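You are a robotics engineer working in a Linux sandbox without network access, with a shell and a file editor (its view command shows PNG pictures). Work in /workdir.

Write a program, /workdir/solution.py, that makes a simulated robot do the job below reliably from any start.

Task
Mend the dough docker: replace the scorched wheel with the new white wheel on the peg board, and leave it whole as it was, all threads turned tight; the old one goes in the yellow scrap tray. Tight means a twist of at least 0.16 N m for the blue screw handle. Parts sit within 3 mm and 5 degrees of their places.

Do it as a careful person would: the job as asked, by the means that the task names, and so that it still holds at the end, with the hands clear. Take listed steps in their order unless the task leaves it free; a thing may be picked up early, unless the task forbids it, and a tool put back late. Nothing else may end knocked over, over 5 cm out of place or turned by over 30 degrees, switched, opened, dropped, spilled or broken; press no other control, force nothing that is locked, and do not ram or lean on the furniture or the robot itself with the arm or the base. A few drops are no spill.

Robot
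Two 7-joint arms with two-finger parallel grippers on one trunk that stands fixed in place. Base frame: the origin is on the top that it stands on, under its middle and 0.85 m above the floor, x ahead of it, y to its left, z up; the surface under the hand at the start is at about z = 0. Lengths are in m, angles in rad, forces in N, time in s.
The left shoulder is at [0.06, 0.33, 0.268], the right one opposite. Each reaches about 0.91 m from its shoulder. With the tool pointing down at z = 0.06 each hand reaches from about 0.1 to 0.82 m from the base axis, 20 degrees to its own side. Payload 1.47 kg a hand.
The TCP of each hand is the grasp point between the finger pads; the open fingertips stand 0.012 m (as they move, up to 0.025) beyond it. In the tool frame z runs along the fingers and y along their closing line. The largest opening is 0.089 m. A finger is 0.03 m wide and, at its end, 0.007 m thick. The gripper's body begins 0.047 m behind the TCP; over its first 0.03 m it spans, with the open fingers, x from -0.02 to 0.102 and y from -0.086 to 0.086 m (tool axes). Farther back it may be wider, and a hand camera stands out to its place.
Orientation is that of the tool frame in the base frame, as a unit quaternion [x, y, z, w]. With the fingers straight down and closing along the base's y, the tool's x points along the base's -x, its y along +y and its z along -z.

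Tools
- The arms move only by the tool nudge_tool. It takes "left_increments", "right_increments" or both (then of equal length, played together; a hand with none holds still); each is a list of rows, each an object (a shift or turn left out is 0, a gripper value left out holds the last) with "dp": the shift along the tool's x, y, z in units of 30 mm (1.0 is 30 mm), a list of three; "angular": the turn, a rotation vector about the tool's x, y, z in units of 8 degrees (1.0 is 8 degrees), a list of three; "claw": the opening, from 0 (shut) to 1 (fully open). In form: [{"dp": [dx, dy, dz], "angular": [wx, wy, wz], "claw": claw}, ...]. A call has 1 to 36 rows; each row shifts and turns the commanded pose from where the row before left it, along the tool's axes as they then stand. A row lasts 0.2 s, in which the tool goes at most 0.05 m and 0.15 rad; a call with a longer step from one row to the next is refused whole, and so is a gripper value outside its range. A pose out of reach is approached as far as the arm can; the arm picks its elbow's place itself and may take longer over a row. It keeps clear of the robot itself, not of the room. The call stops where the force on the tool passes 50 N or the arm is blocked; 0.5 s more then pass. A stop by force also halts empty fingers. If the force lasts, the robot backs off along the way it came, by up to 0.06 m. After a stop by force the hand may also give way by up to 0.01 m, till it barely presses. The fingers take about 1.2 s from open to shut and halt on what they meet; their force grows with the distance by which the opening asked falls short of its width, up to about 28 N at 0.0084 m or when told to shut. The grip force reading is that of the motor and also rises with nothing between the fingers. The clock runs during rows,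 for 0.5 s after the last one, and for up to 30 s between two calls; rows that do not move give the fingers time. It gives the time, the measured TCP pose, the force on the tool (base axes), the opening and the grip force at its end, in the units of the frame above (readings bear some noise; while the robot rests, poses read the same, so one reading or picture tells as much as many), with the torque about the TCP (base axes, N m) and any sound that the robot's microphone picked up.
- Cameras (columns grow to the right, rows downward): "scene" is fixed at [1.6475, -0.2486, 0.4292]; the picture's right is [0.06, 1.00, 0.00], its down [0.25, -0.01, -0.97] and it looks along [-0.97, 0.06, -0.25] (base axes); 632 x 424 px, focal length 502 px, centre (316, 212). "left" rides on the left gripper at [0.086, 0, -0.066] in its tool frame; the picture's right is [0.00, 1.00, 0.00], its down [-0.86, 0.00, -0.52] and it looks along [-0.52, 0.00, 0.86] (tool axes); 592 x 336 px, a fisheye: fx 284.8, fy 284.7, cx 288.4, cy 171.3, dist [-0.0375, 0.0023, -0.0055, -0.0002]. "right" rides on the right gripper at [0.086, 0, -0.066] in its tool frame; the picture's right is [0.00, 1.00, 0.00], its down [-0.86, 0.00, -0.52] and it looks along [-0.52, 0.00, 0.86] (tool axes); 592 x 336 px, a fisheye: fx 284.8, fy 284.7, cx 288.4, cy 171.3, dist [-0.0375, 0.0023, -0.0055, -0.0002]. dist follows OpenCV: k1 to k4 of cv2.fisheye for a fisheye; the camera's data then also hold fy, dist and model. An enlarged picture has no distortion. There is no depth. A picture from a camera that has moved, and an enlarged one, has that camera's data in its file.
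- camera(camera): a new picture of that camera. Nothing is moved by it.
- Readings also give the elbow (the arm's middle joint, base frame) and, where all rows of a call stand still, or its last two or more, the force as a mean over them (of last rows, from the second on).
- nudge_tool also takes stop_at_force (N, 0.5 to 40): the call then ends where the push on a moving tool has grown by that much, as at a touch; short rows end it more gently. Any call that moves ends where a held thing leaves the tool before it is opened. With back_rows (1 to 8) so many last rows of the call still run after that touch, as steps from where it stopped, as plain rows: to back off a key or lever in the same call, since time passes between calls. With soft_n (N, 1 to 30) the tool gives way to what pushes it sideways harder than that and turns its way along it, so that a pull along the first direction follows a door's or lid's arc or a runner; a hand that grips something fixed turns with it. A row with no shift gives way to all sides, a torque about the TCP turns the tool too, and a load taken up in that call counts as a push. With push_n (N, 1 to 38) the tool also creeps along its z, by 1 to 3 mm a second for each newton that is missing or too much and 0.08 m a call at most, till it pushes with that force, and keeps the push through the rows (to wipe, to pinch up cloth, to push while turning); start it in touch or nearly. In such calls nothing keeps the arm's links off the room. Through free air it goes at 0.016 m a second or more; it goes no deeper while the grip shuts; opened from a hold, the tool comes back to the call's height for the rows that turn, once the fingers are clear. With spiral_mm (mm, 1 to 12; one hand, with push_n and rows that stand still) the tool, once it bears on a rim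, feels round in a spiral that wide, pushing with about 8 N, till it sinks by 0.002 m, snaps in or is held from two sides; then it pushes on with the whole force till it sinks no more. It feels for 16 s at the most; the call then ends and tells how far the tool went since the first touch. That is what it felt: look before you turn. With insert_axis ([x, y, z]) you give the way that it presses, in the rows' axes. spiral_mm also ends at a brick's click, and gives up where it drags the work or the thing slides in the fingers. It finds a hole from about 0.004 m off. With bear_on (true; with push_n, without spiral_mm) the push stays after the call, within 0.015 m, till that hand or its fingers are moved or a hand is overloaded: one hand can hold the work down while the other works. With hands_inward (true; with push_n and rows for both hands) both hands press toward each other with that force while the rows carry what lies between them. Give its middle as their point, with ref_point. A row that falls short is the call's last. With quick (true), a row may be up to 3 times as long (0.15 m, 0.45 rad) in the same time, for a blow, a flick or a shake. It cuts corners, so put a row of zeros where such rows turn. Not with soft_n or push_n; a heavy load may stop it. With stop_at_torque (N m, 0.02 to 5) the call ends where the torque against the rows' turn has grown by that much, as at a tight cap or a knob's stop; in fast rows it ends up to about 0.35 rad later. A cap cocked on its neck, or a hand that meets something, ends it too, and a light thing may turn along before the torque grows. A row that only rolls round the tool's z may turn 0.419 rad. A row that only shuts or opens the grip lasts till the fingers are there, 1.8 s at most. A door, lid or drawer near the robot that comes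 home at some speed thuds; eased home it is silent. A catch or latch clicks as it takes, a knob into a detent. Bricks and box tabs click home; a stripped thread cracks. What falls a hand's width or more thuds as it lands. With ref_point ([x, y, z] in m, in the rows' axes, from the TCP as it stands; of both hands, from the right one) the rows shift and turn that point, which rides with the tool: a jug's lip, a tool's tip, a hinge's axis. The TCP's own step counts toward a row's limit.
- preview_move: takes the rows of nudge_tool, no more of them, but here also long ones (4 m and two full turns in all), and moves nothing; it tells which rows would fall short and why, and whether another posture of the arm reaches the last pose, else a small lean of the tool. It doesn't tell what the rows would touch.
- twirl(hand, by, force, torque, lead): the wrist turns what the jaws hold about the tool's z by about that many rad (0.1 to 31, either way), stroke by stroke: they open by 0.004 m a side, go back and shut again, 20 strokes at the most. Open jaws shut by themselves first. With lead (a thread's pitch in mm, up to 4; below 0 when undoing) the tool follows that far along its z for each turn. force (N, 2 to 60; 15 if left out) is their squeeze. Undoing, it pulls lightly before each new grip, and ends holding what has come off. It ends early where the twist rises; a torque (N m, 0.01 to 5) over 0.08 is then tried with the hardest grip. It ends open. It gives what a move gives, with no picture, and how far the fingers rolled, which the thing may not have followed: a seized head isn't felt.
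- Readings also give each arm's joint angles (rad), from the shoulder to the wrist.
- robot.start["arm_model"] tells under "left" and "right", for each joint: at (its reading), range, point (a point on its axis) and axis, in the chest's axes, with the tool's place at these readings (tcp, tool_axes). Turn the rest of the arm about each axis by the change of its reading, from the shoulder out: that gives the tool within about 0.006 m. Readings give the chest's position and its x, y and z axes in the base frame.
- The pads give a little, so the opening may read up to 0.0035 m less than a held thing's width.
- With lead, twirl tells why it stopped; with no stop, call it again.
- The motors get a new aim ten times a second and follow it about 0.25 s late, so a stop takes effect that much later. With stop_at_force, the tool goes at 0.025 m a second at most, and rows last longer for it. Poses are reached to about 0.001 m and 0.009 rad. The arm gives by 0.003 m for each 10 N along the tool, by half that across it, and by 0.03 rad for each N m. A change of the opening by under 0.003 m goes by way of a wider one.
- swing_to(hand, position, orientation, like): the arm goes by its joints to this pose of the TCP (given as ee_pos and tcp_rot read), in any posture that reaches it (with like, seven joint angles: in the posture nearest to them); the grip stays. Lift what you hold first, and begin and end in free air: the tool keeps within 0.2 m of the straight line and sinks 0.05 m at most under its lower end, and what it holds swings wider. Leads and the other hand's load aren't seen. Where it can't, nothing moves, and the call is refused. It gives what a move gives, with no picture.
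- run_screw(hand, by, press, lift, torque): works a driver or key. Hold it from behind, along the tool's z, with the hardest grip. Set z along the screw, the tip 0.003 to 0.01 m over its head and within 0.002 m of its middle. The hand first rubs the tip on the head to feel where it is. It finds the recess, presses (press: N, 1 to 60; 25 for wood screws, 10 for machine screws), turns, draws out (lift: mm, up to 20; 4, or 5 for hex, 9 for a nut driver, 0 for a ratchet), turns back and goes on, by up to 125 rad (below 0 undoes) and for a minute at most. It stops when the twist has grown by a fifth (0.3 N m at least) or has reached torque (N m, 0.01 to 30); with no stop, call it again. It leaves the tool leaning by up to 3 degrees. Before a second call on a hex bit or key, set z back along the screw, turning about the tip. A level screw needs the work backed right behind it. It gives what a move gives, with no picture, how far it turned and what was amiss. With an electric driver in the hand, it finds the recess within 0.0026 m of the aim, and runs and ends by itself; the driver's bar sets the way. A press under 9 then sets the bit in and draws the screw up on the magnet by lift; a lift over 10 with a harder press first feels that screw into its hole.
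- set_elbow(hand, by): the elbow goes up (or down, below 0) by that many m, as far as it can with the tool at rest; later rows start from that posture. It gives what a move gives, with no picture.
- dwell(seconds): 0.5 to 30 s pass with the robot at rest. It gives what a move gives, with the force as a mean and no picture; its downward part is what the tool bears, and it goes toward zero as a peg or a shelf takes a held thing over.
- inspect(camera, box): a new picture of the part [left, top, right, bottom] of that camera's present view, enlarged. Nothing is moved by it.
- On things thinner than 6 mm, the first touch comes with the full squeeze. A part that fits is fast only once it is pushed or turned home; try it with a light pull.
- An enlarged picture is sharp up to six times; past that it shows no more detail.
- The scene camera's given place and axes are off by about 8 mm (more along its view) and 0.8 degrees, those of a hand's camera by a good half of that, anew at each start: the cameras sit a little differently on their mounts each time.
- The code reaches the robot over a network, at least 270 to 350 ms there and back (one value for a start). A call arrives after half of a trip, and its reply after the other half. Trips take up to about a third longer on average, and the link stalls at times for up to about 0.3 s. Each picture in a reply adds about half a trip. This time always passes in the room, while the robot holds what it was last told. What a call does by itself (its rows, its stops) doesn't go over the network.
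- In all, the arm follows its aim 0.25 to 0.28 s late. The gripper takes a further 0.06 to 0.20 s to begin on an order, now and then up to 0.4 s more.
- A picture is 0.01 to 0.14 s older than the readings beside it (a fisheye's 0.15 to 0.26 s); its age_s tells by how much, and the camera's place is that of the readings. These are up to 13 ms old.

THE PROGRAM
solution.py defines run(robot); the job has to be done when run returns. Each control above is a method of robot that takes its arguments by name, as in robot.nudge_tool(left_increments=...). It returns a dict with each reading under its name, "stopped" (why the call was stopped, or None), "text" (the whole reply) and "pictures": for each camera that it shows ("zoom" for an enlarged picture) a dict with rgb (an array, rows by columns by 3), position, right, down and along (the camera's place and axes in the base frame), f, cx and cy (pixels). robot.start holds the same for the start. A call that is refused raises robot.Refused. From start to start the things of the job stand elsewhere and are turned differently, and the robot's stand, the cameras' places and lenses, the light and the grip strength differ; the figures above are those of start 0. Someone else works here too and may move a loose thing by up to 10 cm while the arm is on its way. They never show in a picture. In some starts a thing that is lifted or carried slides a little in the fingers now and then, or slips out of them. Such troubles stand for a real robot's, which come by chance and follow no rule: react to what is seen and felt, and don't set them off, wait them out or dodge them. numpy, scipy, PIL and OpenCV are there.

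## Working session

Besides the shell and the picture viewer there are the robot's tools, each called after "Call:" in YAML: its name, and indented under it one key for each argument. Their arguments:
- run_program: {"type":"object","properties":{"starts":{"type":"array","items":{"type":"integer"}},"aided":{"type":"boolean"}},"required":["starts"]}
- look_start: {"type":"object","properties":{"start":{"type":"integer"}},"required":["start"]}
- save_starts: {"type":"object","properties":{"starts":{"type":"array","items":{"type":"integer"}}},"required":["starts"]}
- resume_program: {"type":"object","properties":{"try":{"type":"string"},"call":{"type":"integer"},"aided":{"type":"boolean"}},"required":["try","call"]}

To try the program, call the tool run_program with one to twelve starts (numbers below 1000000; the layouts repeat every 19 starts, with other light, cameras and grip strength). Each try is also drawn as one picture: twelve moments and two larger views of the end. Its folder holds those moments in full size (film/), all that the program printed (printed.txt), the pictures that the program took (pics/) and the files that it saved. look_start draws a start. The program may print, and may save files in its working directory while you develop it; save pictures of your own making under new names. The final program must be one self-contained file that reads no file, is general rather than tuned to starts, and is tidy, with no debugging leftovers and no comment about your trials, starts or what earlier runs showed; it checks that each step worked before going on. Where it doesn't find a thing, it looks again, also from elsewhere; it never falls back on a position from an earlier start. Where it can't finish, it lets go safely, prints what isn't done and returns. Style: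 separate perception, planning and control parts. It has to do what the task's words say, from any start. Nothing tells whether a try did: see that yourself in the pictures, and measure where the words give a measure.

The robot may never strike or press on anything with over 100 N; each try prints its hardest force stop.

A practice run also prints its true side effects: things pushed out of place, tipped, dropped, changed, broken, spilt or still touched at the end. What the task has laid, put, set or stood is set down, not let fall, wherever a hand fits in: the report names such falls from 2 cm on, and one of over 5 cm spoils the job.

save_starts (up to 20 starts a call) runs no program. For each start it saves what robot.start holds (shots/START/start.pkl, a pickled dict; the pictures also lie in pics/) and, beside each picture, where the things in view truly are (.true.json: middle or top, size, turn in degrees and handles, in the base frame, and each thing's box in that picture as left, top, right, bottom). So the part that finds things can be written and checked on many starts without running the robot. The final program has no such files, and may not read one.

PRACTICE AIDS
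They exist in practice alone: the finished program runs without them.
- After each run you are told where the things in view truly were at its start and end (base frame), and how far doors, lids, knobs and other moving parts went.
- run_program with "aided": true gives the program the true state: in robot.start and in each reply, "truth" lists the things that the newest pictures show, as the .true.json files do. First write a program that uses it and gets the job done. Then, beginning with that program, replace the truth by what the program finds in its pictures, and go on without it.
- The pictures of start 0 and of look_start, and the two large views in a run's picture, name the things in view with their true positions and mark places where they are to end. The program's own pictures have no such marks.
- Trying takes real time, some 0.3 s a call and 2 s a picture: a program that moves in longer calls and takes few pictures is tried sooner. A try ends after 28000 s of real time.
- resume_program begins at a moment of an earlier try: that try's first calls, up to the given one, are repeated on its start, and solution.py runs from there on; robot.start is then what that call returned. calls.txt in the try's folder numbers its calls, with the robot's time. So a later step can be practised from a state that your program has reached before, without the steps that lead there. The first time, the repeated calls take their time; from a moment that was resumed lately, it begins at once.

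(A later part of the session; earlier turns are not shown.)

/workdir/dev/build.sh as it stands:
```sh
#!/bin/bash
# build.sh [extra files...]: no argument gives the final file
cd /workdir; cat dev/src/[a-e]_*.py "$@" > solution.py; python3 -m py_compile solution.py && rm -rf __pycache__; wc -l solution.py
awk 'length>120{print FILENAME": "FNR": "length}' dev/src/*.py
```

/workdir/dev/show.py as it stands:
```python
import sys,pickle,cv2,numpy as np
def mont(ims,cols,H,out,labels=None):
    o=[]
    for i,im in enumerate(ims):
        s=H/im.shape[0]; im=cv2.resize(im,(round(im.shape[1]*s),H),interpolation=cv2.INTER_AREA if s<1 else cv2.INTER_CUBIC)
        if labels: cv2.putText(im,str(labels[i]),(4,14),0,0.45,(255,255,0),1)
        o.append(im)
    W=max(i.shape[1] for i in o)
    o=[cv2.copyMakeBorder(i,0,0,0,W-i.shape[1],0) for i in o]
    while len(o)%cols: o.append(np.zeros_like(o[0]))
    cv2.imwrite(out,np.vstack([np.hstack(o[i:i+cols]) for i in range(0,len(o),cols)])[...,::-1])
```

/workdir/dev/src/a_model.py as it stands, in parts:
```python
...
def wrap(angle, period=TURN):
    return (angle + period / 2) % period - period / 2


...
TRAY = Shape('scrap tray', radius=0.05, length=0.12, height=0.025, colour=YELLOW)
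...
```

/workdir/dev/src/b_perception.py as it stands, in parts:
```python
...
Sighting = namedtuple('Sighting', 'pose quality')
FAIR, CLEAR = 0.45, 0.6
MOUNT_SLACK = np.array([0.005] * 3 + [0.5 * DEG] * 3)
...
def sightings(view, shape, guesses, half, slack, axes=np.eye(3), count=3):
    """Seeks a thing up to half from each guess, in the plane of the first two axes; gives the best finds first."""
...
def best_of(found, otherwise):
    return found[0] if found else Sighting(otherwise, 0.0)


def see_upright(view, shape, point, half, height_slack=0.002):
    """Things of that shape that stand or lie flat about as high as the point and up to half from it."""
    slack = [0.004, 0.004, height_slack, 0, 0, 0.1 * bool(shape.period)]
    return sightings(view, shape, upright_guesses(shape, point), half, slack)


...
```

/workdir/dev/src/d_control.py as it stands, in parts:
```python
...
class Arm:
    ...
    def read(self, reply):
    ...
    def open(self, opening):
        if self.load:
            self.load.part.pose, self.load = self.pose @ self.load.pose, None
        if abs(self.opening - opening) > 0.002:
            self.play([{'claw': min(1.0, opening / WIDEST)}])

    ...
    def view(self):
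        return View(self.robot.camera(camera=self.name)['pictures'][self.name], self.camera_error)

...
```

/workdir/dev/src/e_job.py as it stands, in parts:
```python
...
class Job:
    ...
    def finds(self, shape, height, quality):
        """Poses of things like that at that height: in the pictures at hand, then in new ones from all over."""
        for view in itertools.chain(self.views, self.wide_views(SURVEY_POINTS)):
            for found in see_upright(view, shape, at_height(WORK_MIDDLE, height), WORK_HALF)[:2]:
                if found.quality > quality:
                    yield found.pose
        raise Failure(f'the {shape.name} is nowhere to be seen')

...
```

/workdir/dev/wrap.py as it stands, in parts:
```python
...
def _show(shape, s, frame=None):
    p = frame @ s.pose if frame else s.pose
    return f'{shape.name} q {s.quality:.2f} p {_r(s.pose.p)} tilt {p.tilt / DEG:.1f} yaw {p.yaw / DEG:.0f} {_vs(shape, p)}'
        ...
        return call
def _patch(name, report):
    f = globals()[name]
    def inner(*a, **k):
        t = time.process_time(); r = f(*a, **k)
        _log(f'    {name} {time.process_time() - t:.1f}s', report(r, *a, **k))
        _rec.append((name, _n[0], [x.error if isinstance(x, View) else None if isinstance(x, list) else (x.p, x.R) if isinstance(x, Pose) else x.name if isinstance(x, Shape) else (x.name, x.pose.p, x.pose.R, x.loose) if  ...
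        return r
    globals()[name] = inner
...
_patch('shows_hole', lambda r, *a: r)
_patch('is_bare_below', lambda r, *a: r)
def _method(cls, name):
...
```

```bash
cd /workdir; cat dev/src/d_control.py
```

```text
# ======================================================================================================================
# Control: one arm, its jaws and its camera
# ======================================================================================================================

SHIFT_UNIT, TURN_UNIT, MOST_ROWS = 0.03, 8 * DEG, 36
STILL = [{}, {}]
WRIST_END = 160 * DEG
MOST_STROKES = 14
SNUG, TIGHT, TIGHT_ENOUGH = 0.13, 0.21, 0.35


class Arm:
    """Plain moves and readings. Every move starts from the measured pose, so one that ends early leaves no error."""

    def __init__(self, robot, name):
        self.robot, self.name = robot, name
        self.load = None
        self.read(robot.start)
        self.lens = robot.start['pictures'][name]
        self.camera_error = np.zeros(6)
        self.mount = self.pose.inverse() @ Camera(self.lens, self.camera_error).given

    def read(self, reply):
        def reading(key):
            return np.array(reply[f'{self.name}_{key}'])

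        self.pose = Pose(reading('ee_pos'), Rotation.from_quat(reading('tcp_rot')).as_matrix())
        self.stance = Stance.of(self.pose)
        self.joints, self.opening = reading('joint angles'), float(reading('gripper_width'))
        self.force = reading('mean force' if f'{self.name}_mean force' in reply else 'contact_force')
        self.torque = reading('torque')
        if self.load and (self.opening < 0.55 * self.load.part.shape.width or 'left the tool' in str(reply['stopped'])):
            part, self.load = self.load.part, None
            part.pose = Pose.upright(at_height(self.pose.p, part.shape.height / 2))
            raise Lost(f'the {part.name} slipped out of the {self.name} hand')

    @property
    def twist(self):
        return self.joints[6]

    def play(self, rows, **stops):
        """Runs the rows; tells whether one of the stops that were asked for ended them."""
        for first in range(0, len(rows), MOST_ROWS):
            reply = self.robot.nudge_tool(**{f'{self.name}_increments': rows[first:first + MOST_ROWS]}, **stops)
            self.read(reply)
            if reply['stopped'] and (not stops or 'passed its limit' in reply['stopped']):
                raise Trouble(f'the {self.name} hand was stopped')
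            if reply['stopped'] or any('out of reach' in key for key in reply):
                return bool(reply['stopped'])
        return False

    def rows(self, poses):
        """The rows that take the tool from where it is through the poses."""
        steps = [a.inverse() @ b for a, b in zip([self.pose] + poses, poses)]
        return [{'dp': (step.p / SHIFT_UNIT).tolist(),
                 'angular': (Rotation.from_matrix(step.R).as_rotvec() / TURN_UNIT).tolist()} for step in steps]

    def glide(self, stances, step):
        """Rows along straight legs through the stances, with a pause at each corner."""
        poses = []
        for a, b in zip([self.stance] + stances, stances):
            count = math.ceil(max(np.linalg.norm(b.p - a.p) / step, turn_between(a, b) / 0.13))
            poses += [a.toward(b, (k + 1) / count).pose for k in range(count)] + [b.pose] * (b is not stances[-1])
        return self.rows(poses or [stances[-1].pose])

    @staticmethod
    def roll(turn, rise=0.0, step=0.4):
        """Rows that turn the upright tool anticlockwise, as seen from above, while it rises."""
        count = max(1, math.ceil(abs(turn) / step))
        return [{'dp': [0, 0, -rise / count / SHIFT_UNIT], 'angular': [0, 0, -turn / count / TURN_UNIT]}] * count

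    def nearest(self, stance):
        return Stance(stance.p, self.stance.yaw + wrap(stance.yaw - self.stance.yaw), stance.pitch)

    def is_at(self, stance, tolerance):
        return (np.linalg.norm(stance.p - self.pose.p) < tolerance
                and turn_between(self.stance, self.nearest(stance)) < 0.01 + 4 * tolerance)

    def follow(self, stances, step=0.035):
        self.play(self.glide(stances, step) + STILL)

    def settle(self, stance, tolerance=0.0006):
        """Goes straight to a stance close by and takes out what the arm's give leaves of the way."""
        for attempt in range(4):
            if self.is_at(stance, tolerance):
                return
            self.follow([self.stance.toward(self.nearest(stance), 0.8 if attempt else 1.0)], 0.02)
        if not self.is_at(stance, 0.003):
            raise Trouble(f'the {self.name} hand does not come to its place')

    def feel(self, stance, force, step):
        """Goes straight to a stance, step by step; tells whether a touch stopped the hand."""
        return self.play(self.glide([self.nearest(stance)], step), stop_at_force=force)

    def rise(self, by):
        self.follow([self.stance.raised(by)], 0.025)

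    def swing(self, stance, joints):
        try:
            self.read(self.robot.swing_to(hand=self.name, position=stance.p.tolist(), like=joints.tolist(),
                                          orientation=Rotation.from_matrix(stance.pose.R).as_quat().tolist()))
        except self.robot.Refused as refusal:
            raise Trouble(f'the {self.name} arm cannot change its posture') from refusal

    def weight(self):
        """The mean downward force on the resting tool."""
        self.play(STILL * 2)
        return -self.force[2]

    def open(self, opening):
        if self.load:
            self.load.part.pose, self.load = self.pose @ self.load.pose, None
        if abs(self.opening - opening) > 0.002:
            self.play([{'claw': min(1.0, opening / WIDEST)}])

    def grip(self, part):
        """Shuts the jaws on the part, where it was seen."""
        self.play([{'claw': 0.0}])
        narrowest = 2 * part.shape.radius if part.shape is SCORCHED else part.shape.width
        if not narrowest - 0.004 < self.opening < 2 * part.shape.reach + 0.002:
            raise Trouble(f'the jaws did not shut on the {part.name}')
        held = self.pose.inverse() @ part.pose
        self.load = Load(part, Pose(held.p * [1, 0, 1], held.R))

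    def view(self):
        return View(self.robot.camera(camera=self.name)['pictures'][self.name], self.camera_error)

    def close_view(self, shape, pose, margin):
        box = Camera(self.lens, self.camera_error, self.pose @ self.mount).box_round(shape, pose, margin)
        return View(self.robot.inspect(camera=self.name, box=box)['pictures']['zoom'], self.camera_error)


class Hand(Arm):
    """An arm with its planner: the checked moves that the job is made of."""

    def __init__(self, robot, name, planner):
        super().__init__(robot, name)
        self.planner, self.linkage, self.scene = planner, planner.linkage, planner.scene
        self.calibrated = False

    def travel(self, goal):
        """Goes to a stance by a free way. Where a joint nears its end, the arm first takes a fresh posture."""
        for attempt in range(3):
            if self.is_at(goal, 0.012 if attempt else 0.004):
                return
            if attempt or self.linkage.margins(self.joints)[[0, 2, 4]].min() < 0.7:
                self.stretch(self.planner.perch(goal.p))
            self.cross(self.planner.unwrapped(self.stance, self.twist, goal))
        if not self.is_at(goal, 0.012):
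            raise Trouble(f'the {self.name} hand does not get to its place')

    def cross(self, goal):
        self.follow(self.planner.route(self.stance, goal, self.opening, self.load))

    def stretch(self, stance):
        """Rises clear of everything and swings to a high stance, with the elbow up."""
        if self.pose.p[2] < SWING_HEIGHT - 0.03:
            self.cross(Stance(self.planner.perch(self.pose.p).p, self.stance.yaw))
        if self.pose.p[2] < SWING_HEIGHT - 0.03:
            self.rise(SWING_HEIGHT - self.pose.p[2])
        if self.pose.p[2] < SWING_HEIGHT - 0.03:
            raise Trouble(f'the {self.name} hand cannot rise')
        self.swing(stance, self.linkage.solve(stance))

    def rest(self):
        if not self.is_at(self.planner.rest(), 0.03):
            self.stretch(self.planner.rest())

    def withdraw(self):
        self.rise(min(self.scene.headroom(self.stance), max(0.0, SWING_HEIGHT - self.pose.p[2])))

    def aim(self, plan, look):
        """Hovers over the stance that the plan gives, looks, and plans anew till the stance stays; gives it."""
        for attempt in range(4):
            stance = plan()
            if stance is None:
                raise Trouble(f'the {self.name} hand has no stance for that')
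            above = stance.raised(self.scene.headroom(stance))
            near = level_distance(above.p, self.pose.p) < 0.02 and turn_between(self.stance, self.nearest(above)) < 0.3
            if attempt and near:
                return stance
            self.travel(above)
            look()
        raise Trouble(f'the {self.name} hand finds no steady aim')

    def look(self, part, half=0.012):
        """Measures where a part is; tells how far that is from where it was thought to be."""
        found = see_again(self.close_view(part.shape, part.pose, half + 0.002), part, half, self.scene.docker)
        if found.quality < FAIR:
            raise Lost(f'the {part.name} is not where it was')
        moved, part.pose = np.linalg.norm(found.pose.p - part.pose.p), found.pose
        return moved

    def look_at_load(self):
        """Measures how the load sits in the jaws, since it may have slid."""
        part, held = self.load
        view = self.close_view(part.shape, self.pose @ held, 0.012)
        found = see_in_hand(view, part.shape, view.given @ self.mount.inverse(), held)
        if found.quality > FAIR:
            self.load = Load(part, found.pose)

    def look_before_grip(self, part):
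        self.look(part)
        if part.fallen and part.shape is HANDLE:
            view = self.close_view(HANDLE, part.pose, 0.005)
            if shows_hole(view, HANDLE, part.pose) == (part.pose.local(view.camera.p)[2] > 0):
                part.pose = flipped(part.pose)

    def take(self, part):
        """Grips a part and lifts it clear; the handle is unscrewed for that."""
        self.open(grip_opening(part))
        stance = self.aim(lambda: self.planner.grasp(part, self.twist), lambda: self.look_before_grip(part))
        clear = stance.raised(self.scene.headroom(stance))
        self.settle(clear, 0.002)
        if self.feel(stance, 6, 0.005):
            raise Trouble(f'the fingers met something on their way to the {part.name}')
        self.settle(stance)
        if part.loose and self.look(part, 0.006) > 0.003:
            raise Trouble(f'the {part.name} has moved')
        self.grip(part)
        if part.shape is HANDLE and not part.loose:
            self.unscrew()
        start = self.stance
        if self.feel(start.raised(clear.p[2] - start.p[2]), 6, 0.005):
            self.follow([start], 0.005)
            self.open(grip_opening(part))
            raise Trouble(f'the {part.name} is stuck')
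        part.loose = True

    def lower(self, stance, gap_above, leeway):
        """Comes down from a little above a stance till the load bears on something, at most the leeway too high."""
        self.settle(stance.raised(gap_above))
        if not (self.feel(stance.raised(0.006), 6, 0.004) or self.feel(stance.raised(-0.007), 3, 0.0012)):
            raise Trouble(f'the {self.load.part.name} does not come to rest')
        if self.pose.p[2] - stance.p[2] > leeway:
            raise Trouble(f'the {self.load.part.name} has met something on its way down')

    def release(self, opening=None):
        self.open(opening or grip_opening(self.load.part))
        self.withdraw()

    def free_turn(self, way):
        """How far the wrist can still turn anticlockwise (way 1) or clockwise (way -1)."""
        return WRIST_END - way * self.linkage.sense * self.twist

    def stroke(self, rows, **stops):
        """Turns the handle; tells by how much, and whether a stop ended it."""
        before = self.twist
        stopped = self.play(rows, **stops)
        return abs(self.twist - before), stopped

    def regrip(self, way):
        """Lets go of the handle, winds the wrist back by whole flats and grips again, on the docker's axis."""
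        handle, height = self.load.part, self.pose.p[2]
        self.open(grip_opening(handle))
        self.play(self.roll(-way * (self.free_turn(-way) // HANDLE.period) * HANDLE.period))
        self.settle(Stance(at_height(self.scene.docker, height), self.stance.yaw), 0.0012)
        self.grip(handle)

    def is_held_down(self):
        """Tries the load with a light pull."""
        start = self.stance
        held = self.feel(start.raised(0.007), 3, 0.001) or self.weight() > 2.2
        if held:
            self.follow([start], 0.002)
        return held

    def unscrew(self):
        turned = 0.0
        for _ in range(MOST_STROKES):
            turn = self.free_turn(1)
            turned += self.stroke(self.roll(turn, THREAD_PITCH * turn / TURN))[0]
            if turned > (THREAD_TURNS - 0.1) * TURN and not self.is_held_down():
                return
            self.regrip(1)
        self.release()
        raise Failure('the handle does not come off')

    def start_thread(self):
        """The first stroke goes about the docker's axis, however the handle sits in the jaws."""
        axis, turn = self.scene.docker, -self.free_turn(-1)
        angles = np.linspace(0, turn, 1 + math.ceil(abs(turn) / 0.14))[1:]
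        tool = Pose.upright(axis).inverse() @ self.pose
        poses = [Pose.upright(axis + (THREAD_PITCH * angle / TURN - 0.001) * UP, angle) @ tool for angle in angles]
        return self.stroke(self.rows(poses), stop_at_torque=2 * SNUG)[0]

    def screw(self):
        """Turns the handle on: briskly for most of the thread, then slowly till it is snug, then tight."""
        turned = self.start_thread()
        self.regrip(-1)
        for _ in range(MOST_STROKES):
            brisk = min(self.free_turn(-1), (THREAD_TURNS - 0.25) * TURN - turned)
            turn, step = (brisk, 0.4) if brisk > 0.2 else (self.free_turn(-1) - 25 * DEG, 5 * DEG)
            done, snug = self.stroke(self.roll(-turn, -THREAD_PITCH * turn / TURN, step), stop_at_torque=SNUG)
            turned += done
            if snug and turned > (THREAD_TURNS - 1) * TURN and self.tighten():
                return
            if snug or self.free_turn(-1) < 45 * DEG:
                self.regrip(-1)
        self.release()
        raise Lost('the handle does not come tight')

    def tighten(self):
        """Turns on in small steps; tells whether the twist then stays well above what is asked."""
        twists = []
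        for _ in range(10):
            self.play(self.roll(-2 * DEG) + STILL)
            twists.append(self.torque[2])
            if twists[-1] > TIGHT_ENOUGH or (len(twists) > 2 and min(twists[-3:]) > TIGHT):
                return True
        return False
```

```bash
cd /workdir; cat dev/src/e_job.py
```

```text
# ======================================================================================================================
# The job
# ======================================================================================================================

WORK_MIDDLE, WORK_HALF = np.array([0.5, 0.0, 0.0]), 0.42
SURVEY_POINTS = [np.array([x, y, 0.0]) for y in (0.0, 0.25, -0.25) for x in (0.55, 0.3)]
SEARCH_OFFSETS = [np.zeros(3)] + list(circle(0.22, 0.0, 5))
ATTEMPTS = 10


class Job:
    """The main hand takes the docker apart and builds it up again; the one nearer the tray takes the scrap there."""

    def __init__(self, robot):
        start = robot.start
        chest = Pose(start['chest position'], np.array(start['chest axes']).T)
        linkages = {name: Linkage(start['arm_model'][name], chest) for name in ('left', 'right')}
        self.scene = Scene([linkage.shoulder for linkage in linkages.values()])
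        self.hands = [Hand(robot, name, Planner(linkage, self.scene)) for name, linkage in linkages.items()]
        self.views = [View(start['pictures'][hand.name], hand.camera_error) for hand in self.hands]
        self.main = self.second = self.active = self.new_wheel = None
        self.stack, self.parked = [], []

    # ---- the steps ----

    def survey(self):
        scene = self.scene
        scene.tray = next(self.finds(TRAY, TRAY.height / 2, FAIR))
        self.hands.sort(key=lambda hand: -level_distance(hand.linkage.shoulder, scene.tray.p))
        self.main, self.second = self.hands
        for rough in self.finds(HANDLE, HANDLE_HEIGHT, FAIR):
            if self.measure_docker(rough):
                break
        self.views = list(self.wide_views([at_height(0.6 * scene.docker, 0.0)]))
        self.new_wheel = Part(WHEEL, next(self.finds(WHEEL, PEG_HEIGHT, CLEAR)), loose=True)
        scene.parts.append(self.new_wheel)
        scene.board = self.new_wheel.pose.p

    def take_apart(self):
        while self.stack:
            part = self.stack[-1]
            if part.shape is WHEEL:
                self.retry(part, lambda: self.examine(part))
            if part.shape is SCORCHED:
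                return
            self.move(part, self.main)
            self.parked.append(self.stack.pop())
        raise Failure('the scorched wheel lies deeper than the fingers reach')

    def scrap_old_wheel(self):
        self.move(self.stack[-1], self.second, self.put_in_tray)
        self.new_wheel.seat = self.stack.pop().seat

    def build_up(self):
        for part in [self.new_wheel] + self.parked[:0:-1]:
            self.move(part, self.main, self.put_on_spindle)
            self.stack.append(part)

    def screw_tight(self):
        self.move(self.parked[0], self.main, self.put_on_spindle)

    def let_go(self):
        """Leaves both hands empty and out of the way."""
        for hand in sorted(self.hands, key=lambda hand: hand is not self.active):
            for step in (lambda: hand.load and self.park(hand, hand), hand.rest, lambda: hand.open(WIDEST)):
                try:
                    step()
                except (Trouble, Failure) as trouble:
                    print(f'While letting go: {trouble}.')

    # ---- finding things ----

    def call(self, hand):
        """Makes way for a hand to work. Its camera is first set right on the stack, which the other has measured."""
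        if hand is not self.active:
            self.hands[hand is self.hands[0]].rest()
            self.active = hand
            hand.stretch(hand.planner.perch(WORK_MIDDLE))
        if self.main and self.main.calibrated and not hand.calibrated:
            top = next(part for part in self.stack[::-1] if not part.loose)
            self.calibrate(hand, top)
        return hand

    def calibrate(self, hand, part):
        yaw = None
        for _ in range(2):
            stance = hand.planner.outlook(part.pose.p, NEAR, hand.twist, avoid=yaw)
            if stance:
                hand.travel(stance)
                view = hand.close_view(part.shape, part.pose, 0.018)
                found, error = calibrated([view], part.shape, part.pose, np.zeros(6))
                if found.quality > FAIR:
                    hand.camera_error, hand.calibrated = error, True
                    return
                yaw = stance.yaw
        raise Trouble(f'the {hand.name} camera does not show the {part.name}')

    def look_from(self, point, distance, avoid=None):
        """Brings a camera to bear on the point; gives its hand, or None."""
        for hand in self.hands:
            if hand.planner.outlook(point, distance, hand.twist, avoid):
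                self.call(hand).travel(hand.planner.outlook(point, distance, hand.twist, avoid))
                return hand
        return None

    def wide_views(self, points):
        """Pictures of the table round each point, from two sides."""
        for point in points:
            hand = None
            for _ in range(2):
                hand = self.look_from(point, FAR, hand and hand.stance.yaw)
                if not hand:
                    break
                view = hand.view()
                self.scene.table.add(view)
                yield view

    def finds(self, shape, height, quality):
        """Poses of things like that at that height: in the pictures at hand, then in new ones from all over."""
        for view in itertools.chain(self.views, self.wide_views(SURVEY_POINTS)):
            for found in see_upright(view, shape, at_height(WORK_MIDDLE, height), WORK_HALF)[:2]:
                if found.quality > quality:
                    yield found.pose
        raise Failure(f'the {shape.name} is nowhere to be seen')

    def measure_docker(self, rough):
        """Looks at the handle from four sides, which gives both the docker's axis and the error of the camera."""
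        scene, hand = self.scene, self.call(self.main)
        scene.docker, scene.parts = rough.p, [Part(HANDLE, rough)]
        above = rough.p + (HANDLE.height / 2 + 0.042) * UP
        stance = Stance(above, hand.linkage.yaw_for(above, 135 * DEG * hand.linkage.sense))
        if hand.linkage.solve(stance) is None:
            return False
        hand.travel(stance)
        views = [hand.close_view(HANDLE, rough, 0.018)]
        for _ in range(3):
            hand.play(hand.roll(-TURN / 4) + STILL)
            views.append(hand.close_view(HANDLE, rough, 0.018))
        rough = Pose.upright(at_height(rough.p, HANDLE_HEIGHT))
        found, error = calibrated(views, HANDLE, rough, [0.02, 0.02, 0, 0.005, 0.005, 0.2])
        if found.quality < FAIR:
            return False
        hand.camera_error, hand.calibrated, scene.docker = error, True, found.pose.p
        for shape, height in STACK[::-1] + ((HANDLE, HANDLE_HEIGHT),):
            seat = Pose.upright(at_height(scene.docker, height), found.pose.yaw)
            self.stack.append(Part(shape, seat, seat))
        scene.parts = list(self.stack)
        return True

    def examine(self, wheel):
        """Tells whether the wheel on top of the stack is the scorched one, and notes how its spikes stand."""
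        hand = self.call(self.main)
        hand.open(grip_opening(wheel))
        hand.aim(lambda: hand.planner.grasp(wheel, hand.twist), lambda: None)
        view, height = hand.close_view(WHEEL, wheel.seat, 0.008), wheel.seat.p[2]
        found, shape = max(((see_on_spindle(view, shape, self.scene.docker, height - 0.002, height + 0.002), shape)
                            for shape in (WHEEL, SCORCHED)), key=lambda pair: pair[0].quality)
        if found.quality < FAIR:
            raise Trouble('there is no wheel on top of the stack')
        wheel.shape, wheel.pose, wheel.seat = shape, found.pose, Pose.upright(wheel.seat.p, found.pose.yaw)
        if shape is SCORCHED:
            wheel.spikes = spikes_present(view, shape, found.pose)

    def find_tray(self, hand):
        """Looks at the tray below the hand; if it isn't there, looks for it all over."""
        found = best_of(see_upright(hand.view(), TRAY, self.scene.tray.p, 0.12), self.scene.tray)
        if found.quality > FAIR:
            self.scene.tray = found.pose
        else:
            self.views = []
            self.scene.tray = next(self.finds(TRAY, TRAY.height / 2, FAIR))

    def search(self, part):
        """Finds a part that isn't where it was thought to be: on the spindle, or else on the table."""
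        last, shape = part.pose.p, part.shape
        if part.seat and level_distance(last, self.scene.docker) < 0.04 and self.is_on_spindle(part):
            return
        part.loose, part.pose = True, Pose.upright(at_height(last, shape.height / 2))
        others = [other.pose.p for other in self.scene.parts if other.loose and other is not part]
        for view in self.wide_views([at_height(last, 0.0) + offset for offset in SEARCH_OFFSETS]):
            suspects = []
            for pose, quality in see_dropped(view, shape, last, 0.42):
                if quality > FAIR and all(level_distance(pose.p, p) > 0.025 for p in others + suspects):
                    suspects.append(pose.p)
            if any(self.is_at_point(part, point) for point in suspects[:3]):
                return
        raise Failure(f'the {part.name} is nowhere to be seen')

    def is_on_spindle(self, part):
        hand = self.look_from(part.seat.p, NEAR)
        if hand:
            low = part.seat.p[2] - 0.002
            view = hand.close_view(part.shape, part.seat, 0.03)
            found = see_on_spindle(view, part.shape, self.scene.docker, low, STUD_TOP + part.shape.height / 2)
            if found.quality > CLEAR:
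                part.pose, part.loose = found.pose, False
                return True
        return False

    def is_at_point(self, part, point):
        """Has a close look at what may be the part."""
        shape, before = part.shape, part.pose
        part.pose = Pose.upright(point)
        hand = self.look_from(point, NEAR)
        part.pose = before
        if hand:
            view = hand.close_view(shape, Pose.upright(point), 0.035)
            pose, quality = best_of(see_dropped(view, shape, point, 0.02), before)
            if quality > CLEAR and (not shape.bore or pose.tilt > 1 or shows_hole(view, shape, pose)):
                part.pose = pose
                if shape is SCORCHED:
                    part.spikes = spikes_present(view, shape, pose)
                if shape.bore and not part.fallen and pose.p[2] > PEG_HEIGHT - 0.005:
                    self.scene.board = pose.p
                return True
        return False

    # ---- moving parts ----

    def retry(self, part, attempt):
        """Repeats an attempt with a part till it ends without trouble; after each trouble the hand gets clear."""
        trouble = None
        for _ in range(ATTEMPTS):
            try:
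                if trouble:
                    self.recover(part, trouble)
                return attempt()
            except Trouble as error:
                trouble = error
                print(f'Trying again: {trouble}.')
        raise Failure(f'the {part.name} gives too much trouble')

    def recover(self, part, trouble):
        hand = self.active
        if not hand.load:
            hand.open(max(hand.opening, grip_opening(part)))
        hand.withdraw()
        if isinstance(trouble, Lost):
            self.search(part)

    def move(self, part, hand, deliver=None):
        """Has the hand deliver the part, or park it.

        A part that is still held after a trouble, or that only the other hand reaches, is parked and gripped afresh.
        """
        def attempt():
            for _ in range(5):
                if not self.active.load:
                    able = [h for h in (hand, *self.hands) if h.planner.grasp(part, h.twist)]
                    if not able:
                        raise Failure(f'neither hand can grip the {part.name}')
                    fallen = part.fallen
                    self.call(able[0]).take(part)
                    if deliver and able[0] is hand and not fallen:
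                        return deliver(hand)
                self.park(self.active, hand)
                if not deliver and not part.fallen:
                    return None
            raise Trouble(f'the {part.name} does not come within reach')

        self.retry(part, attempt)

    def park(self, hand, taker):
        """Sets the load down on a bare place of the table."""
        part, table = hand.load.part, self.scene.table
        for attempt in range(3):
            place = hand.planner.parking(hand.load, hand.twist, taker.linkage)
            stance = hand.aim(lambda: hand.planner.laying(hand.load, place, hand.twist), hand.look_at_load)
            if is_bare_below(hand.view(), place, hand.pose):
                break
            table.block(place, 0.04)
        hand.lower(stance, 0.025, 0.012)
        hand.release()
        part.come_to_rest(0.0)
        hand.look(part)

    def put_in_tray(self, hand):
        def look():
            hand.rise(0.04)
            self.find_tray(hand)
            hand.look_at_load()

        part = hand.load.part
        hand.lower(hand.aim(lambda: hand.planner.scrapping(hand.load, hand.twist), look), 0.035, 0.012)
        hand.release(hand.opening + 0.007)
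        part.come_to_rest(TRAY_FLOOR)
        hand.look(part)
        hand.rise(0.04)
        self.find_tray(hand)
        if not self.scene.in_tray(part.pose.p):
            raise Trouble(f'the {part.name} is not in the tray')

    def put_on_spindle(self, hand):
        """Slides a ring down into its seat, or screws the handle tight; then looks whether it sits right."""
        part = hand.load.part
        handle, foot = part.shape is HANDLE, part.seat.p[2] - part.shape.height / 2
        stance = hand.aim(lambda: hand.planner.seating(hand.load, 2 * hand.linkage.sense if handle else hand.twist),
                          hand.look_at_load)
        if handle:
            thread = THREAD_TURNS * THREAD_PITCH
            hand.lower(stance.raised(thread), STUD_TOP + 0.008 - foot - thread, 0.0035)
            part.loose = False
            hand.screw()
        else:
            hand.lower(stance, STUD_TOP + 0.008 - foot, SHOULDER - 0.003 - foot)
        hand.release()
        part.loose, part.pose = False, part.seat
        hand.look(part, 0.006)
        askew = part.shape.spike_tip and abs(part.pose.yaw - part.seat.yaw) > 4 * DEG
        if askew or abs(part.pose.p[2] - part.seat.p[2]) > 0.002:
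            raise Trouble(f'the {part.name} does not sit right')


def run(robot):
    job = Job(robot)
    steps = [('finding the docker, the tray and the new wheel', job.survey),
             ('taking off the parts above the scorched wheel', job.take_apart),
             ('putting the scorched wheel in the tray', job.scrap_old_wheel),
             ('putting the new wheel and the other rings on', job.build_up),
             ('screwing the handle tight', job.screw_tight)]
    try:
        while steps:
            steps[0][1]()
            del steps[0]
        print('The docker is mended.')
    except (Trouble, Failure, robot.Refused) as reason:
        print(f'Stopped: {reason}. Not done: ' + '; '.join(name for name, _ in steps) + '.')
    job.let_go()
```

```bash
cd /workdir; cat dev/t12.py; cat dev/P.py; cat dev/mock.py; cat dev/lg.sh
```

```text
from P import *
for s in range(19):
    S=pickle.load(open(f'/workdir/shots/{s}/start.pkl','rb')); h=true_docker(s); tr=h+[0.134,-0.149,0]; t=time.time(); o=[]
    for n in ('left','right'):
        v=View(S['pictures'][n],np.zeros(6)); f=see_upright(v,TRAY,at_height(WORK_MIDDLE,0.0125),WORK_HALF)
        o.append([(round(x.quality,2),round(float(level_distance(x.pose.p,tr))*1e3),round(x.pose.yaw/DEG)) for x in f[:2]])
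    print(s,o,round(time.time()-t,1))
import glob,pickle,sys,time
sys.path.insert(0,'/workdir/dev')
from show import mont
for f in sorted(glob.glob('/workdir/dev/src/[a-e]_*.py')): exec(compile(open(f).read(),f,'exec'))
def draw(view,shape,pose,gain=1.5,col=(0,255,0),im=None,up=1):
    if im is None:
        im=np.clip(view.rgb*gain,0,255).astype(np.uint8)
        if up>1: im=cv2.resize(im,None,fx=up,fy=up,interpolation=cv2.INTER_CUBIC)
    pts,_=outline(shape,pose.local(view.camera.p),view.density(pose.p)>4000)
    for u,v in view.pixels(pose.apply(pts)): cv2.circle(im,(int(round(((u+.5)*up-.5)*8)),int(round(((v+.5)*up-.5)*8))),10,col,-1,cv2.LINE_AA,3)
    return im
def load(r): return pickle.load(open(f'/workdir/runs/{r}/log.pkl','rb'))
def true_docker(s):
    import json
    t=json.load(open(glob.glob(f'/workdir/shots/{s%19}/pics/*scene.true.json')[0])); t=t if isinstance(t,list) else t['things']
    for f in glob.glob(f'/workdir/shots/{s%19}/pics/*.true.json'):
        t=json.load(open(f)); t=t if isinstance(t,list) else t['things']
        for x in t:
            if x['name']=='blue screw handle':
                h=np.array(x['centre']); h[:2]=np.round(h[:2]/0.00707107)*0.00707107; return h
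import P, json, random, traceback
from P import *
class Refused(Exception): pass
class T:
    def __init__(s,shape,pose): s.shape,s.pose=shape,pose
class Mock:
    Refused=Refused
    def __init__(s,n,slip=0,seed=0,verbose=False):
        s.start=pickle.load(open(f'/workdir/shots/{n}/start.pkl','rb')); s.v=verbose; s.rng=np.random.default_rng(seed); s.slip=slip
        s.d=true_docker(n); st=s.start
        chest=Pose(st['chest position'],np.array(st['chest axes']).T)
        s.L={a:Linkage(st['arm_model'][a],chest) for a in('left','right')}
        s.pose={a:Pose(st[a+'_ee_pos'],Rotation.from_quat(st[a+'_tcp_rot']).as_matrix()) for a in s.L}
        s.q={a:np.array(st[a+'_joint angles']) for a in s.L}; s.w={a:0.089 for a in s.L}; s.held={a:None for a in s.L}
        tr=[x for f in glob.glob(f'/workdir/shots/{n}/pics/*.true.json') for x in json.load(open(f))['things']]
        nw=[x for x in tr if x['name']=='white wheel' and x['centre'][2]<0.05][0]
        s.things=[T(sh,Pose.upright(at_height(s.d,z),135*DEG)) for sh,z in ((HANDLE,HANDLE_HEIGHT),)+STACK[:3]+((SCORCHED,0.1823),)]
        s.things+=[T(WHEEL,Pose.upright(nw['centre'],nw['yaw']*DEG)),T(TRAY,Pose.upright(at_height(s.d+[0.134,-0.149,0],0.0125),135*DEG))]
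        s.board=np.array(nw['centre']); s.turns=6.0; s.clock=0; s.calls=0; s.pics=0; s.tq=0; s.short=0; s.swings=0; s.drops=[]
    def reply(s,stopped=None,**k):
        r=dict(stopped=stopped,**k); s.calls+=1
        for a in s.L:
            r.update({a+'_ee_pos':s.pose[a].p,a+'_tcp_rot':Rotation.from_matrix(s.pose[a].R).as_quat(),a+'_joint angles':s.q[a].copy(),a+'_gripper_width':s.w[a],a+'_contact_force':[0,0,0],a+'_torque':[0,0,s.tq]})
        return r
    def floor(s,t):
        p=t.pose.p
        if level_distance(p,s.d)<0.004:
            if t.shape is HANDLE: return 0.237 if s.turns<=0 else 0
            return max([0.1754]+[o.pose.p[2]+o.shape.height/2 for o in s.things if o is not t and level_distance(o.pose.p,s.d)<0.004 and o.pose.p[2]<p[2]])
        return 0.004 if level_distance(p,s.things[-1].pose.p)<0.04 else 0
    def nudge_tool(s,left_increments=None,right_increments=None,**k):
        a='left' if left_increments else 'right'; rows=left_increments or right_increments; assert 1<=len(rows)<=36; s.clock+=0.85
        for row in rows:
            dp=np.array(row.get('dp',[0,0,0]))*0.03; w=np.array(row.get('angular',[0,0,0]))*8*DEG
            assert np.linalg.norm(dp)<=0.05 and (np.linalg.norm(w)<=0.15 or (np.linalg.norm(w[:2])<1e-9 and abs(w[2])<=0.419)),(dp,w)
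        for row in rows:
            dp=np.array(row.get('dp',[0,0,0]))*0.03; w=np.array(row.get('angular',[0,0,0]))*8*DEG; s.clock+=0.2
            old=s.pose[a]; new=old@Pose(dp,rotation(w)); st=Stance.of(new); L=s.L[a]
            if np.any(dp) or np.any(w):
                q7=s.q[a][6]+wrap(L.twist(st)-s.q[a][6]); q=L.solve(Stance(st.p,st.yaw,st.pitch))
                if q is None:
                    lim=L.limits.copy(); L.limits=lim*[[1],[1],[1],[1],[1],[1],[9]]; q=L.solve(st); L.limits=lim
                    if q is None: print('   (hard reach',a,np.round(st.p,3),round(st.yaw/DEG),round(st.pitch/DEG),')') if s.v else 0; s.short+=0.01; q=s.q[a].copy(); q[6]=q7
                q[6]=q7+wrap(q[6]-q7)
                if abs(q[6])>3.05: s.short+=1; return s.reply(**{a+' hand out of reach':1})
                h=s.held[a]
                if h:
                    t,rel=h; np_=new@rel; threaded=t.shape is HANDLE and level_distance(t.pose.p,s.d)<0.004 and t.pose.p[2]<0.2755
                    if threaded:
                        dy=wrap(np_.yaw-t.pose.yaw); 
                        if s.turns>0 and abs(dy)<1e-3 and np_.p[2]>t.pose.p[2]+5e-4: assert 'stop_at_force' in k; return s.reply('force')
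                        s.turns=max(0,s.turns-dy/TURN); s.tq=0.26*(s.turns>5.99)
                    low=np_.apply(t.shape.corners)[:,2].min()
                    if np_.p[2]<t.pose.p[2]-1e-4 and low<s.floor(t)-0.0005 and not (threaded and abs(dy)>1e-3):
                        assert 'stop_at_force' in k,('crash',t.shape.name,np_.p,low); return s.reply('force')
                    t.pose=np_
                s.pose[a]=new; s.q[a]=q
                low=new.apply(np.vstack([finger_points(s.w[a]),BODY_POINTS]))[:,2].min()
                if low<-0.002:
                    assert 'stop_at_force' in k,('table',low); return s.reply('force')
                if h and s.tq and 'stop_at_torque' in k and dy<0: return s.reply('torque')
                if h and np.linalg.norm(dp)>0.015 and s.rng.random()<s.slip:
                    s.held[a]=None; s.w[a]=0
                    while True:
                        p=t.pose.p+s.rng.normal(0,0.04,3)
                        if (p-s.d)[:2]@[.707,.707]<0.06 and level_distance(p,s.d)>0.075 and all(level_distance(p,o.pose.p)>o.shape.reach+t.shape.reach+0.01 for o in s.things if o is not t): break
                    t.pose=Pose.on_side(at_height(p,t.shape.width/2),s.rng.uniform(0,TURN)) if (t.shape is HANDLE or s.rng.random()<0.6) and not t.shape.spike_tip else Pose.upright(at_height(p,t.shape.height/2),s.rng.uniform(0,TURN))
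                    s.drops.append((t.shape.name,np.round(p[:2]-s.d[:2],2).tolist(),round(heading(t.pose.R[:,2])/DEG) if t.pose.tilt>1 else None)); return s.reply('the held thing left the tool')
            if 'claw' in row:
                s.clock+=0.8
                if row['claw']==0:
                    t=min(s.things[:-1],key=lambda t:np.linalg.norm(t.pose.p-new.apply(np.array([0,0,0.02]))))
                    if np.linalg.norm(t.pose.p-new.p)<0.04: s.held[a]=(t,new.inverse()@t.pose); s.w[a]=t.shape.width
                    else: s.w[a]=0
                else:
                    if s.held[a]:
                        t=s.held[a][0]
                        if t.shape is HANDLE and t.pose.tilt>80*DEG: t.pose=Pose.on_side(at_height(t.pose.p,.013),heading(t.pose.R[:,2]))
                        elif level_distance(t.pose.p,s.d)>0.004:
                            assert t.pose.tilt<(8 if t.shape is HANDLE else 51)*DEG and (t.shape is not HANDLE or t.pose.R[2,2]>0)
                            t.pose=Pose.upright(at_height(t.pose.p,s.floor(t)+t.shape.height/2),t.pose.yaw)
                            if s.v: print('   put',t.shape.name,np.round(t.pose.p,3),a,round(Stance.of(new).yaw/DEG),round(Stance.of(new).pitch/DEG))
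                    s.held[a]=None; s.w[a]=row['claw']*0.089; s.tq=0
        return s.reply()
    def swing_to(s,hand,position,orientation,like):
        s.pose[hand]=Pose(position,Rotation.from_quat(orientation).as_matrix()); s.q[hand]=np.array(like); s.clock+=2; s.swings+=1
        if s.held[hand]: s.held[hand][0].pose=s.pose[hand]@s.held[hand][1]
        return s.reply()
    def pic(s,a):
        p=dict(s.start['pictures'][a]); m=Pose(s.start[a+'_ee_pos'],Rotation.from_quat(s.start[a+'_tcp_rot']).as_matrix()).inverse()@Camera(p,np.zeros(6)).given; c=s.pose[a]@m
        p.update(position=c.p,right=c.R[:,0],down=c.R[:,1],along=c.R[:,2]); s.pics+=1; return p
    def camera(s,camera): return dict(pictures={camera:s.pic(camera)})
    def inspect(s,camera,box): assert 0<=box[0]<box[2]<=592 and 0<=box[1]<box[3]<=336,box; return dict(pictures=dict(zoom=s.pic(camera)))
def patch(m):
    def sightings(view,shape,guesses,half,slack,axes=None,count=3):
        o=[]
        for t in m.things:
            if t.shape==shape and view.shows(t.pose.p) and (t.pose.tilt>1)==(guesses[0].tilt>1) and any(level_distance(t.pose.p,g.p)<half*1.2+0.002 and abs(t.pose.p[2]-g.p[2])<0.005 for g in guesses):
                o.append(Sighting(Pose.upright(t.pose.p,t.pose.yaw%(shape.period or 1)) if t.pose.tilt<1 else Pose.on_side(t.pose.p,heading(t.pose.R[:,2])%math.pi),0.8))
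        return o
    P.sightings=sightings
    def in_hand(view,shape,tool,exp):
        rel=[h for h in m.held.values() if h][0][1]; assert view.shows((tool@rel).p); return Sighting(exp,0.8)
    P.see_in_hand=in_hand
    P.calibrated=lambda views,shape,pose,slack:(Sighting(min((t.pose for t in m.things),key=lambda p:np.linalg.norm(p.p-pose.p)),0.8),np.zeros(6))
    P.spikes_present=lambda v,sh,pose:np.array([round((a*DEG-pose.yaw)/(30*DEG))%12 for a in (45,105,135,225,255,315)])
    P.shows_hole=lambda v,sh,pose: sh is not HANDLE or m.things[0].pose.local(v.camera.p)[2]<0
    P.is_bare_below=lambda *a:True
    def bare(view,pts):
        g=pts[...,:2]; br=m.d[:2]+[-0.198,-0.212]; u=np.array([math.cos(147*DEG),math.sin(147*DEG)])
        b=view.shows(pts)&((g-m.d[:2])@[.707,.707]<0.08)&(np.linalg.norm(g-br-np.clip((g-br)@u,-.105,.105)[...,None]*u,axis=-1)>0.03)
        for p,r in [(m.d,0.07),(m.board,0.055),(m.things[-1].pose.p,0.08),([0,0],0.08),([.06,.33],0.09),([.06,-.33],0.09)]: b&=level_distance(pts,p)>r
        return b
    P.looks_bare=bare
def trial(n,slip=0,seed=0,v=False):
    m=Mock(n,slip,seed,v); patch(m); t=time.time()
    import io,contextlib
    buf=io.StringIO()
    with contextlib.redirect_stdout(sys.stdout if v else buf):
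        try: P.run(m)
        except Exception: print(traceback.format_exc(limit=-3))
    out=[l for l in buf.getvalue().split('\n') if l and 'slipped' not in l]
    print(n,seed,f'sim {m.clock:.0f} calls {m.calls} pics {m.pics} swings {m.swings} short {m.short:.2f} cpu {time.time()-t:.0f}',m.drops,out)
if __name__=='__main__':
    a=sys.argv
    if a[1]=='v': trial(int(a[2]),float(a[3]),int(a[4]),True)
    else:
        for n in range(int(a[1]),int(a[2])): trial(n%19,float(a[3]),n)
sed -e 's/nudge_tool real [0-9.]* sim [0-9.]* tot [0-9]*//; s/ q [-0-9. ]*/ /; s/the force on the tool changed.*//; s/  */ /g; s/\] \[[-0-9. ]*\] f/] f/; s/ tq \[[^]]*, / tq /; s/ (left hand)//; s/ left / /' $1 | grep -v -E '^(left|right_|chest|clock)' | grep -v ' fix ' | cut -c1-260
```

```bash
cd /workdir; python3 - <<'E'
import re
p='dev/src/e_job.py'; s=open(p).read()
s=s.replace("scene.tray = next(self.finds(TRAY, TRAY.height / 2, FAIR))\n        self.hands.sort","scene.tray = next(self.finds(TRAY, TRAY.height / 2, SURE))\n        self.hands.sort")
s=s.replace('''        found = best_of(see_upright(hand.view(), TRAY, self.scene.tray.p, 0.12), self.scene.tray)
        if found.quality > FAIR:
            self.scene.tray = found.pose
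        else:
            self.views = []
            self.scene.tray = next(self.finds(TRAY, TRAY.height / 2, FAIR))
''','''        view, old = hand.view(), self.scene.tray
        found = best_of(sightings(view, TRAY, [old], 0.02, [0.004, 0.004, 0.002, 0, 0, 0.05]), old)
        if found.quality < FAIR:
            found = best_of(see_upright(view, TRAY, old.p, 0.14), old)
            if found.quality < CLEAR:
                self.views = []
                found = Sighting(next(self.finds(TRAY, TRAY.height / 2, SURE)), SURE)
        self.scene.tray = found.pose
''')
open(p,'w').write(s)
p='dev/src/b_perception.py'; s=open(p).read()
s=s.replace("FAIR, CLEAR = 0.45, 0.6","FAIR, CLEAR, SURE = 0.45, 0.6, 0.7")
open(p,'w').write(s)
p='dev/wrap.py'; s=open(p).read()
s=s.replace("_patch('is_bare_below'","_patch('sightings', lambda r, v, sh, *a, **k: [_show(sh, x) for x in r[:1]], lambda v, sh, *a, **k: sh is TRAY)\n_patch('is_bare_below'")
s=s.replace("def _patch(name, report):","def _patch(name, report, when=None):").replace("        t = time.process_time(); r = f(*a, **k)\n","        if when and not when(*a, **k): return f(*a, **k)\n        t = time.process_time(); r = f(*a, **k)\n")
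s=s.replace("list(_truth)))","list(_truth)))\n        if len(_rec) % 10 == 0: pickle.dump(_rec, open('rec.pkl', 'wb'))")
open(p,'w').write(s)
E
dev/build.sh dev/wrap.py; cd dev; OMP_NUM_THREADS=1 python3 mock.py 0 2 0
```

```text
1759 solution.py
0 0 sim 520 calls 197 pics 50 swings 7 short 0.00 cpu 10 [] ['The docker is mended.']
1 1 sim 520 calls 197 pics 50 swings 7 short 0.00 cpu 11 [] ['The docker is mended.']
```

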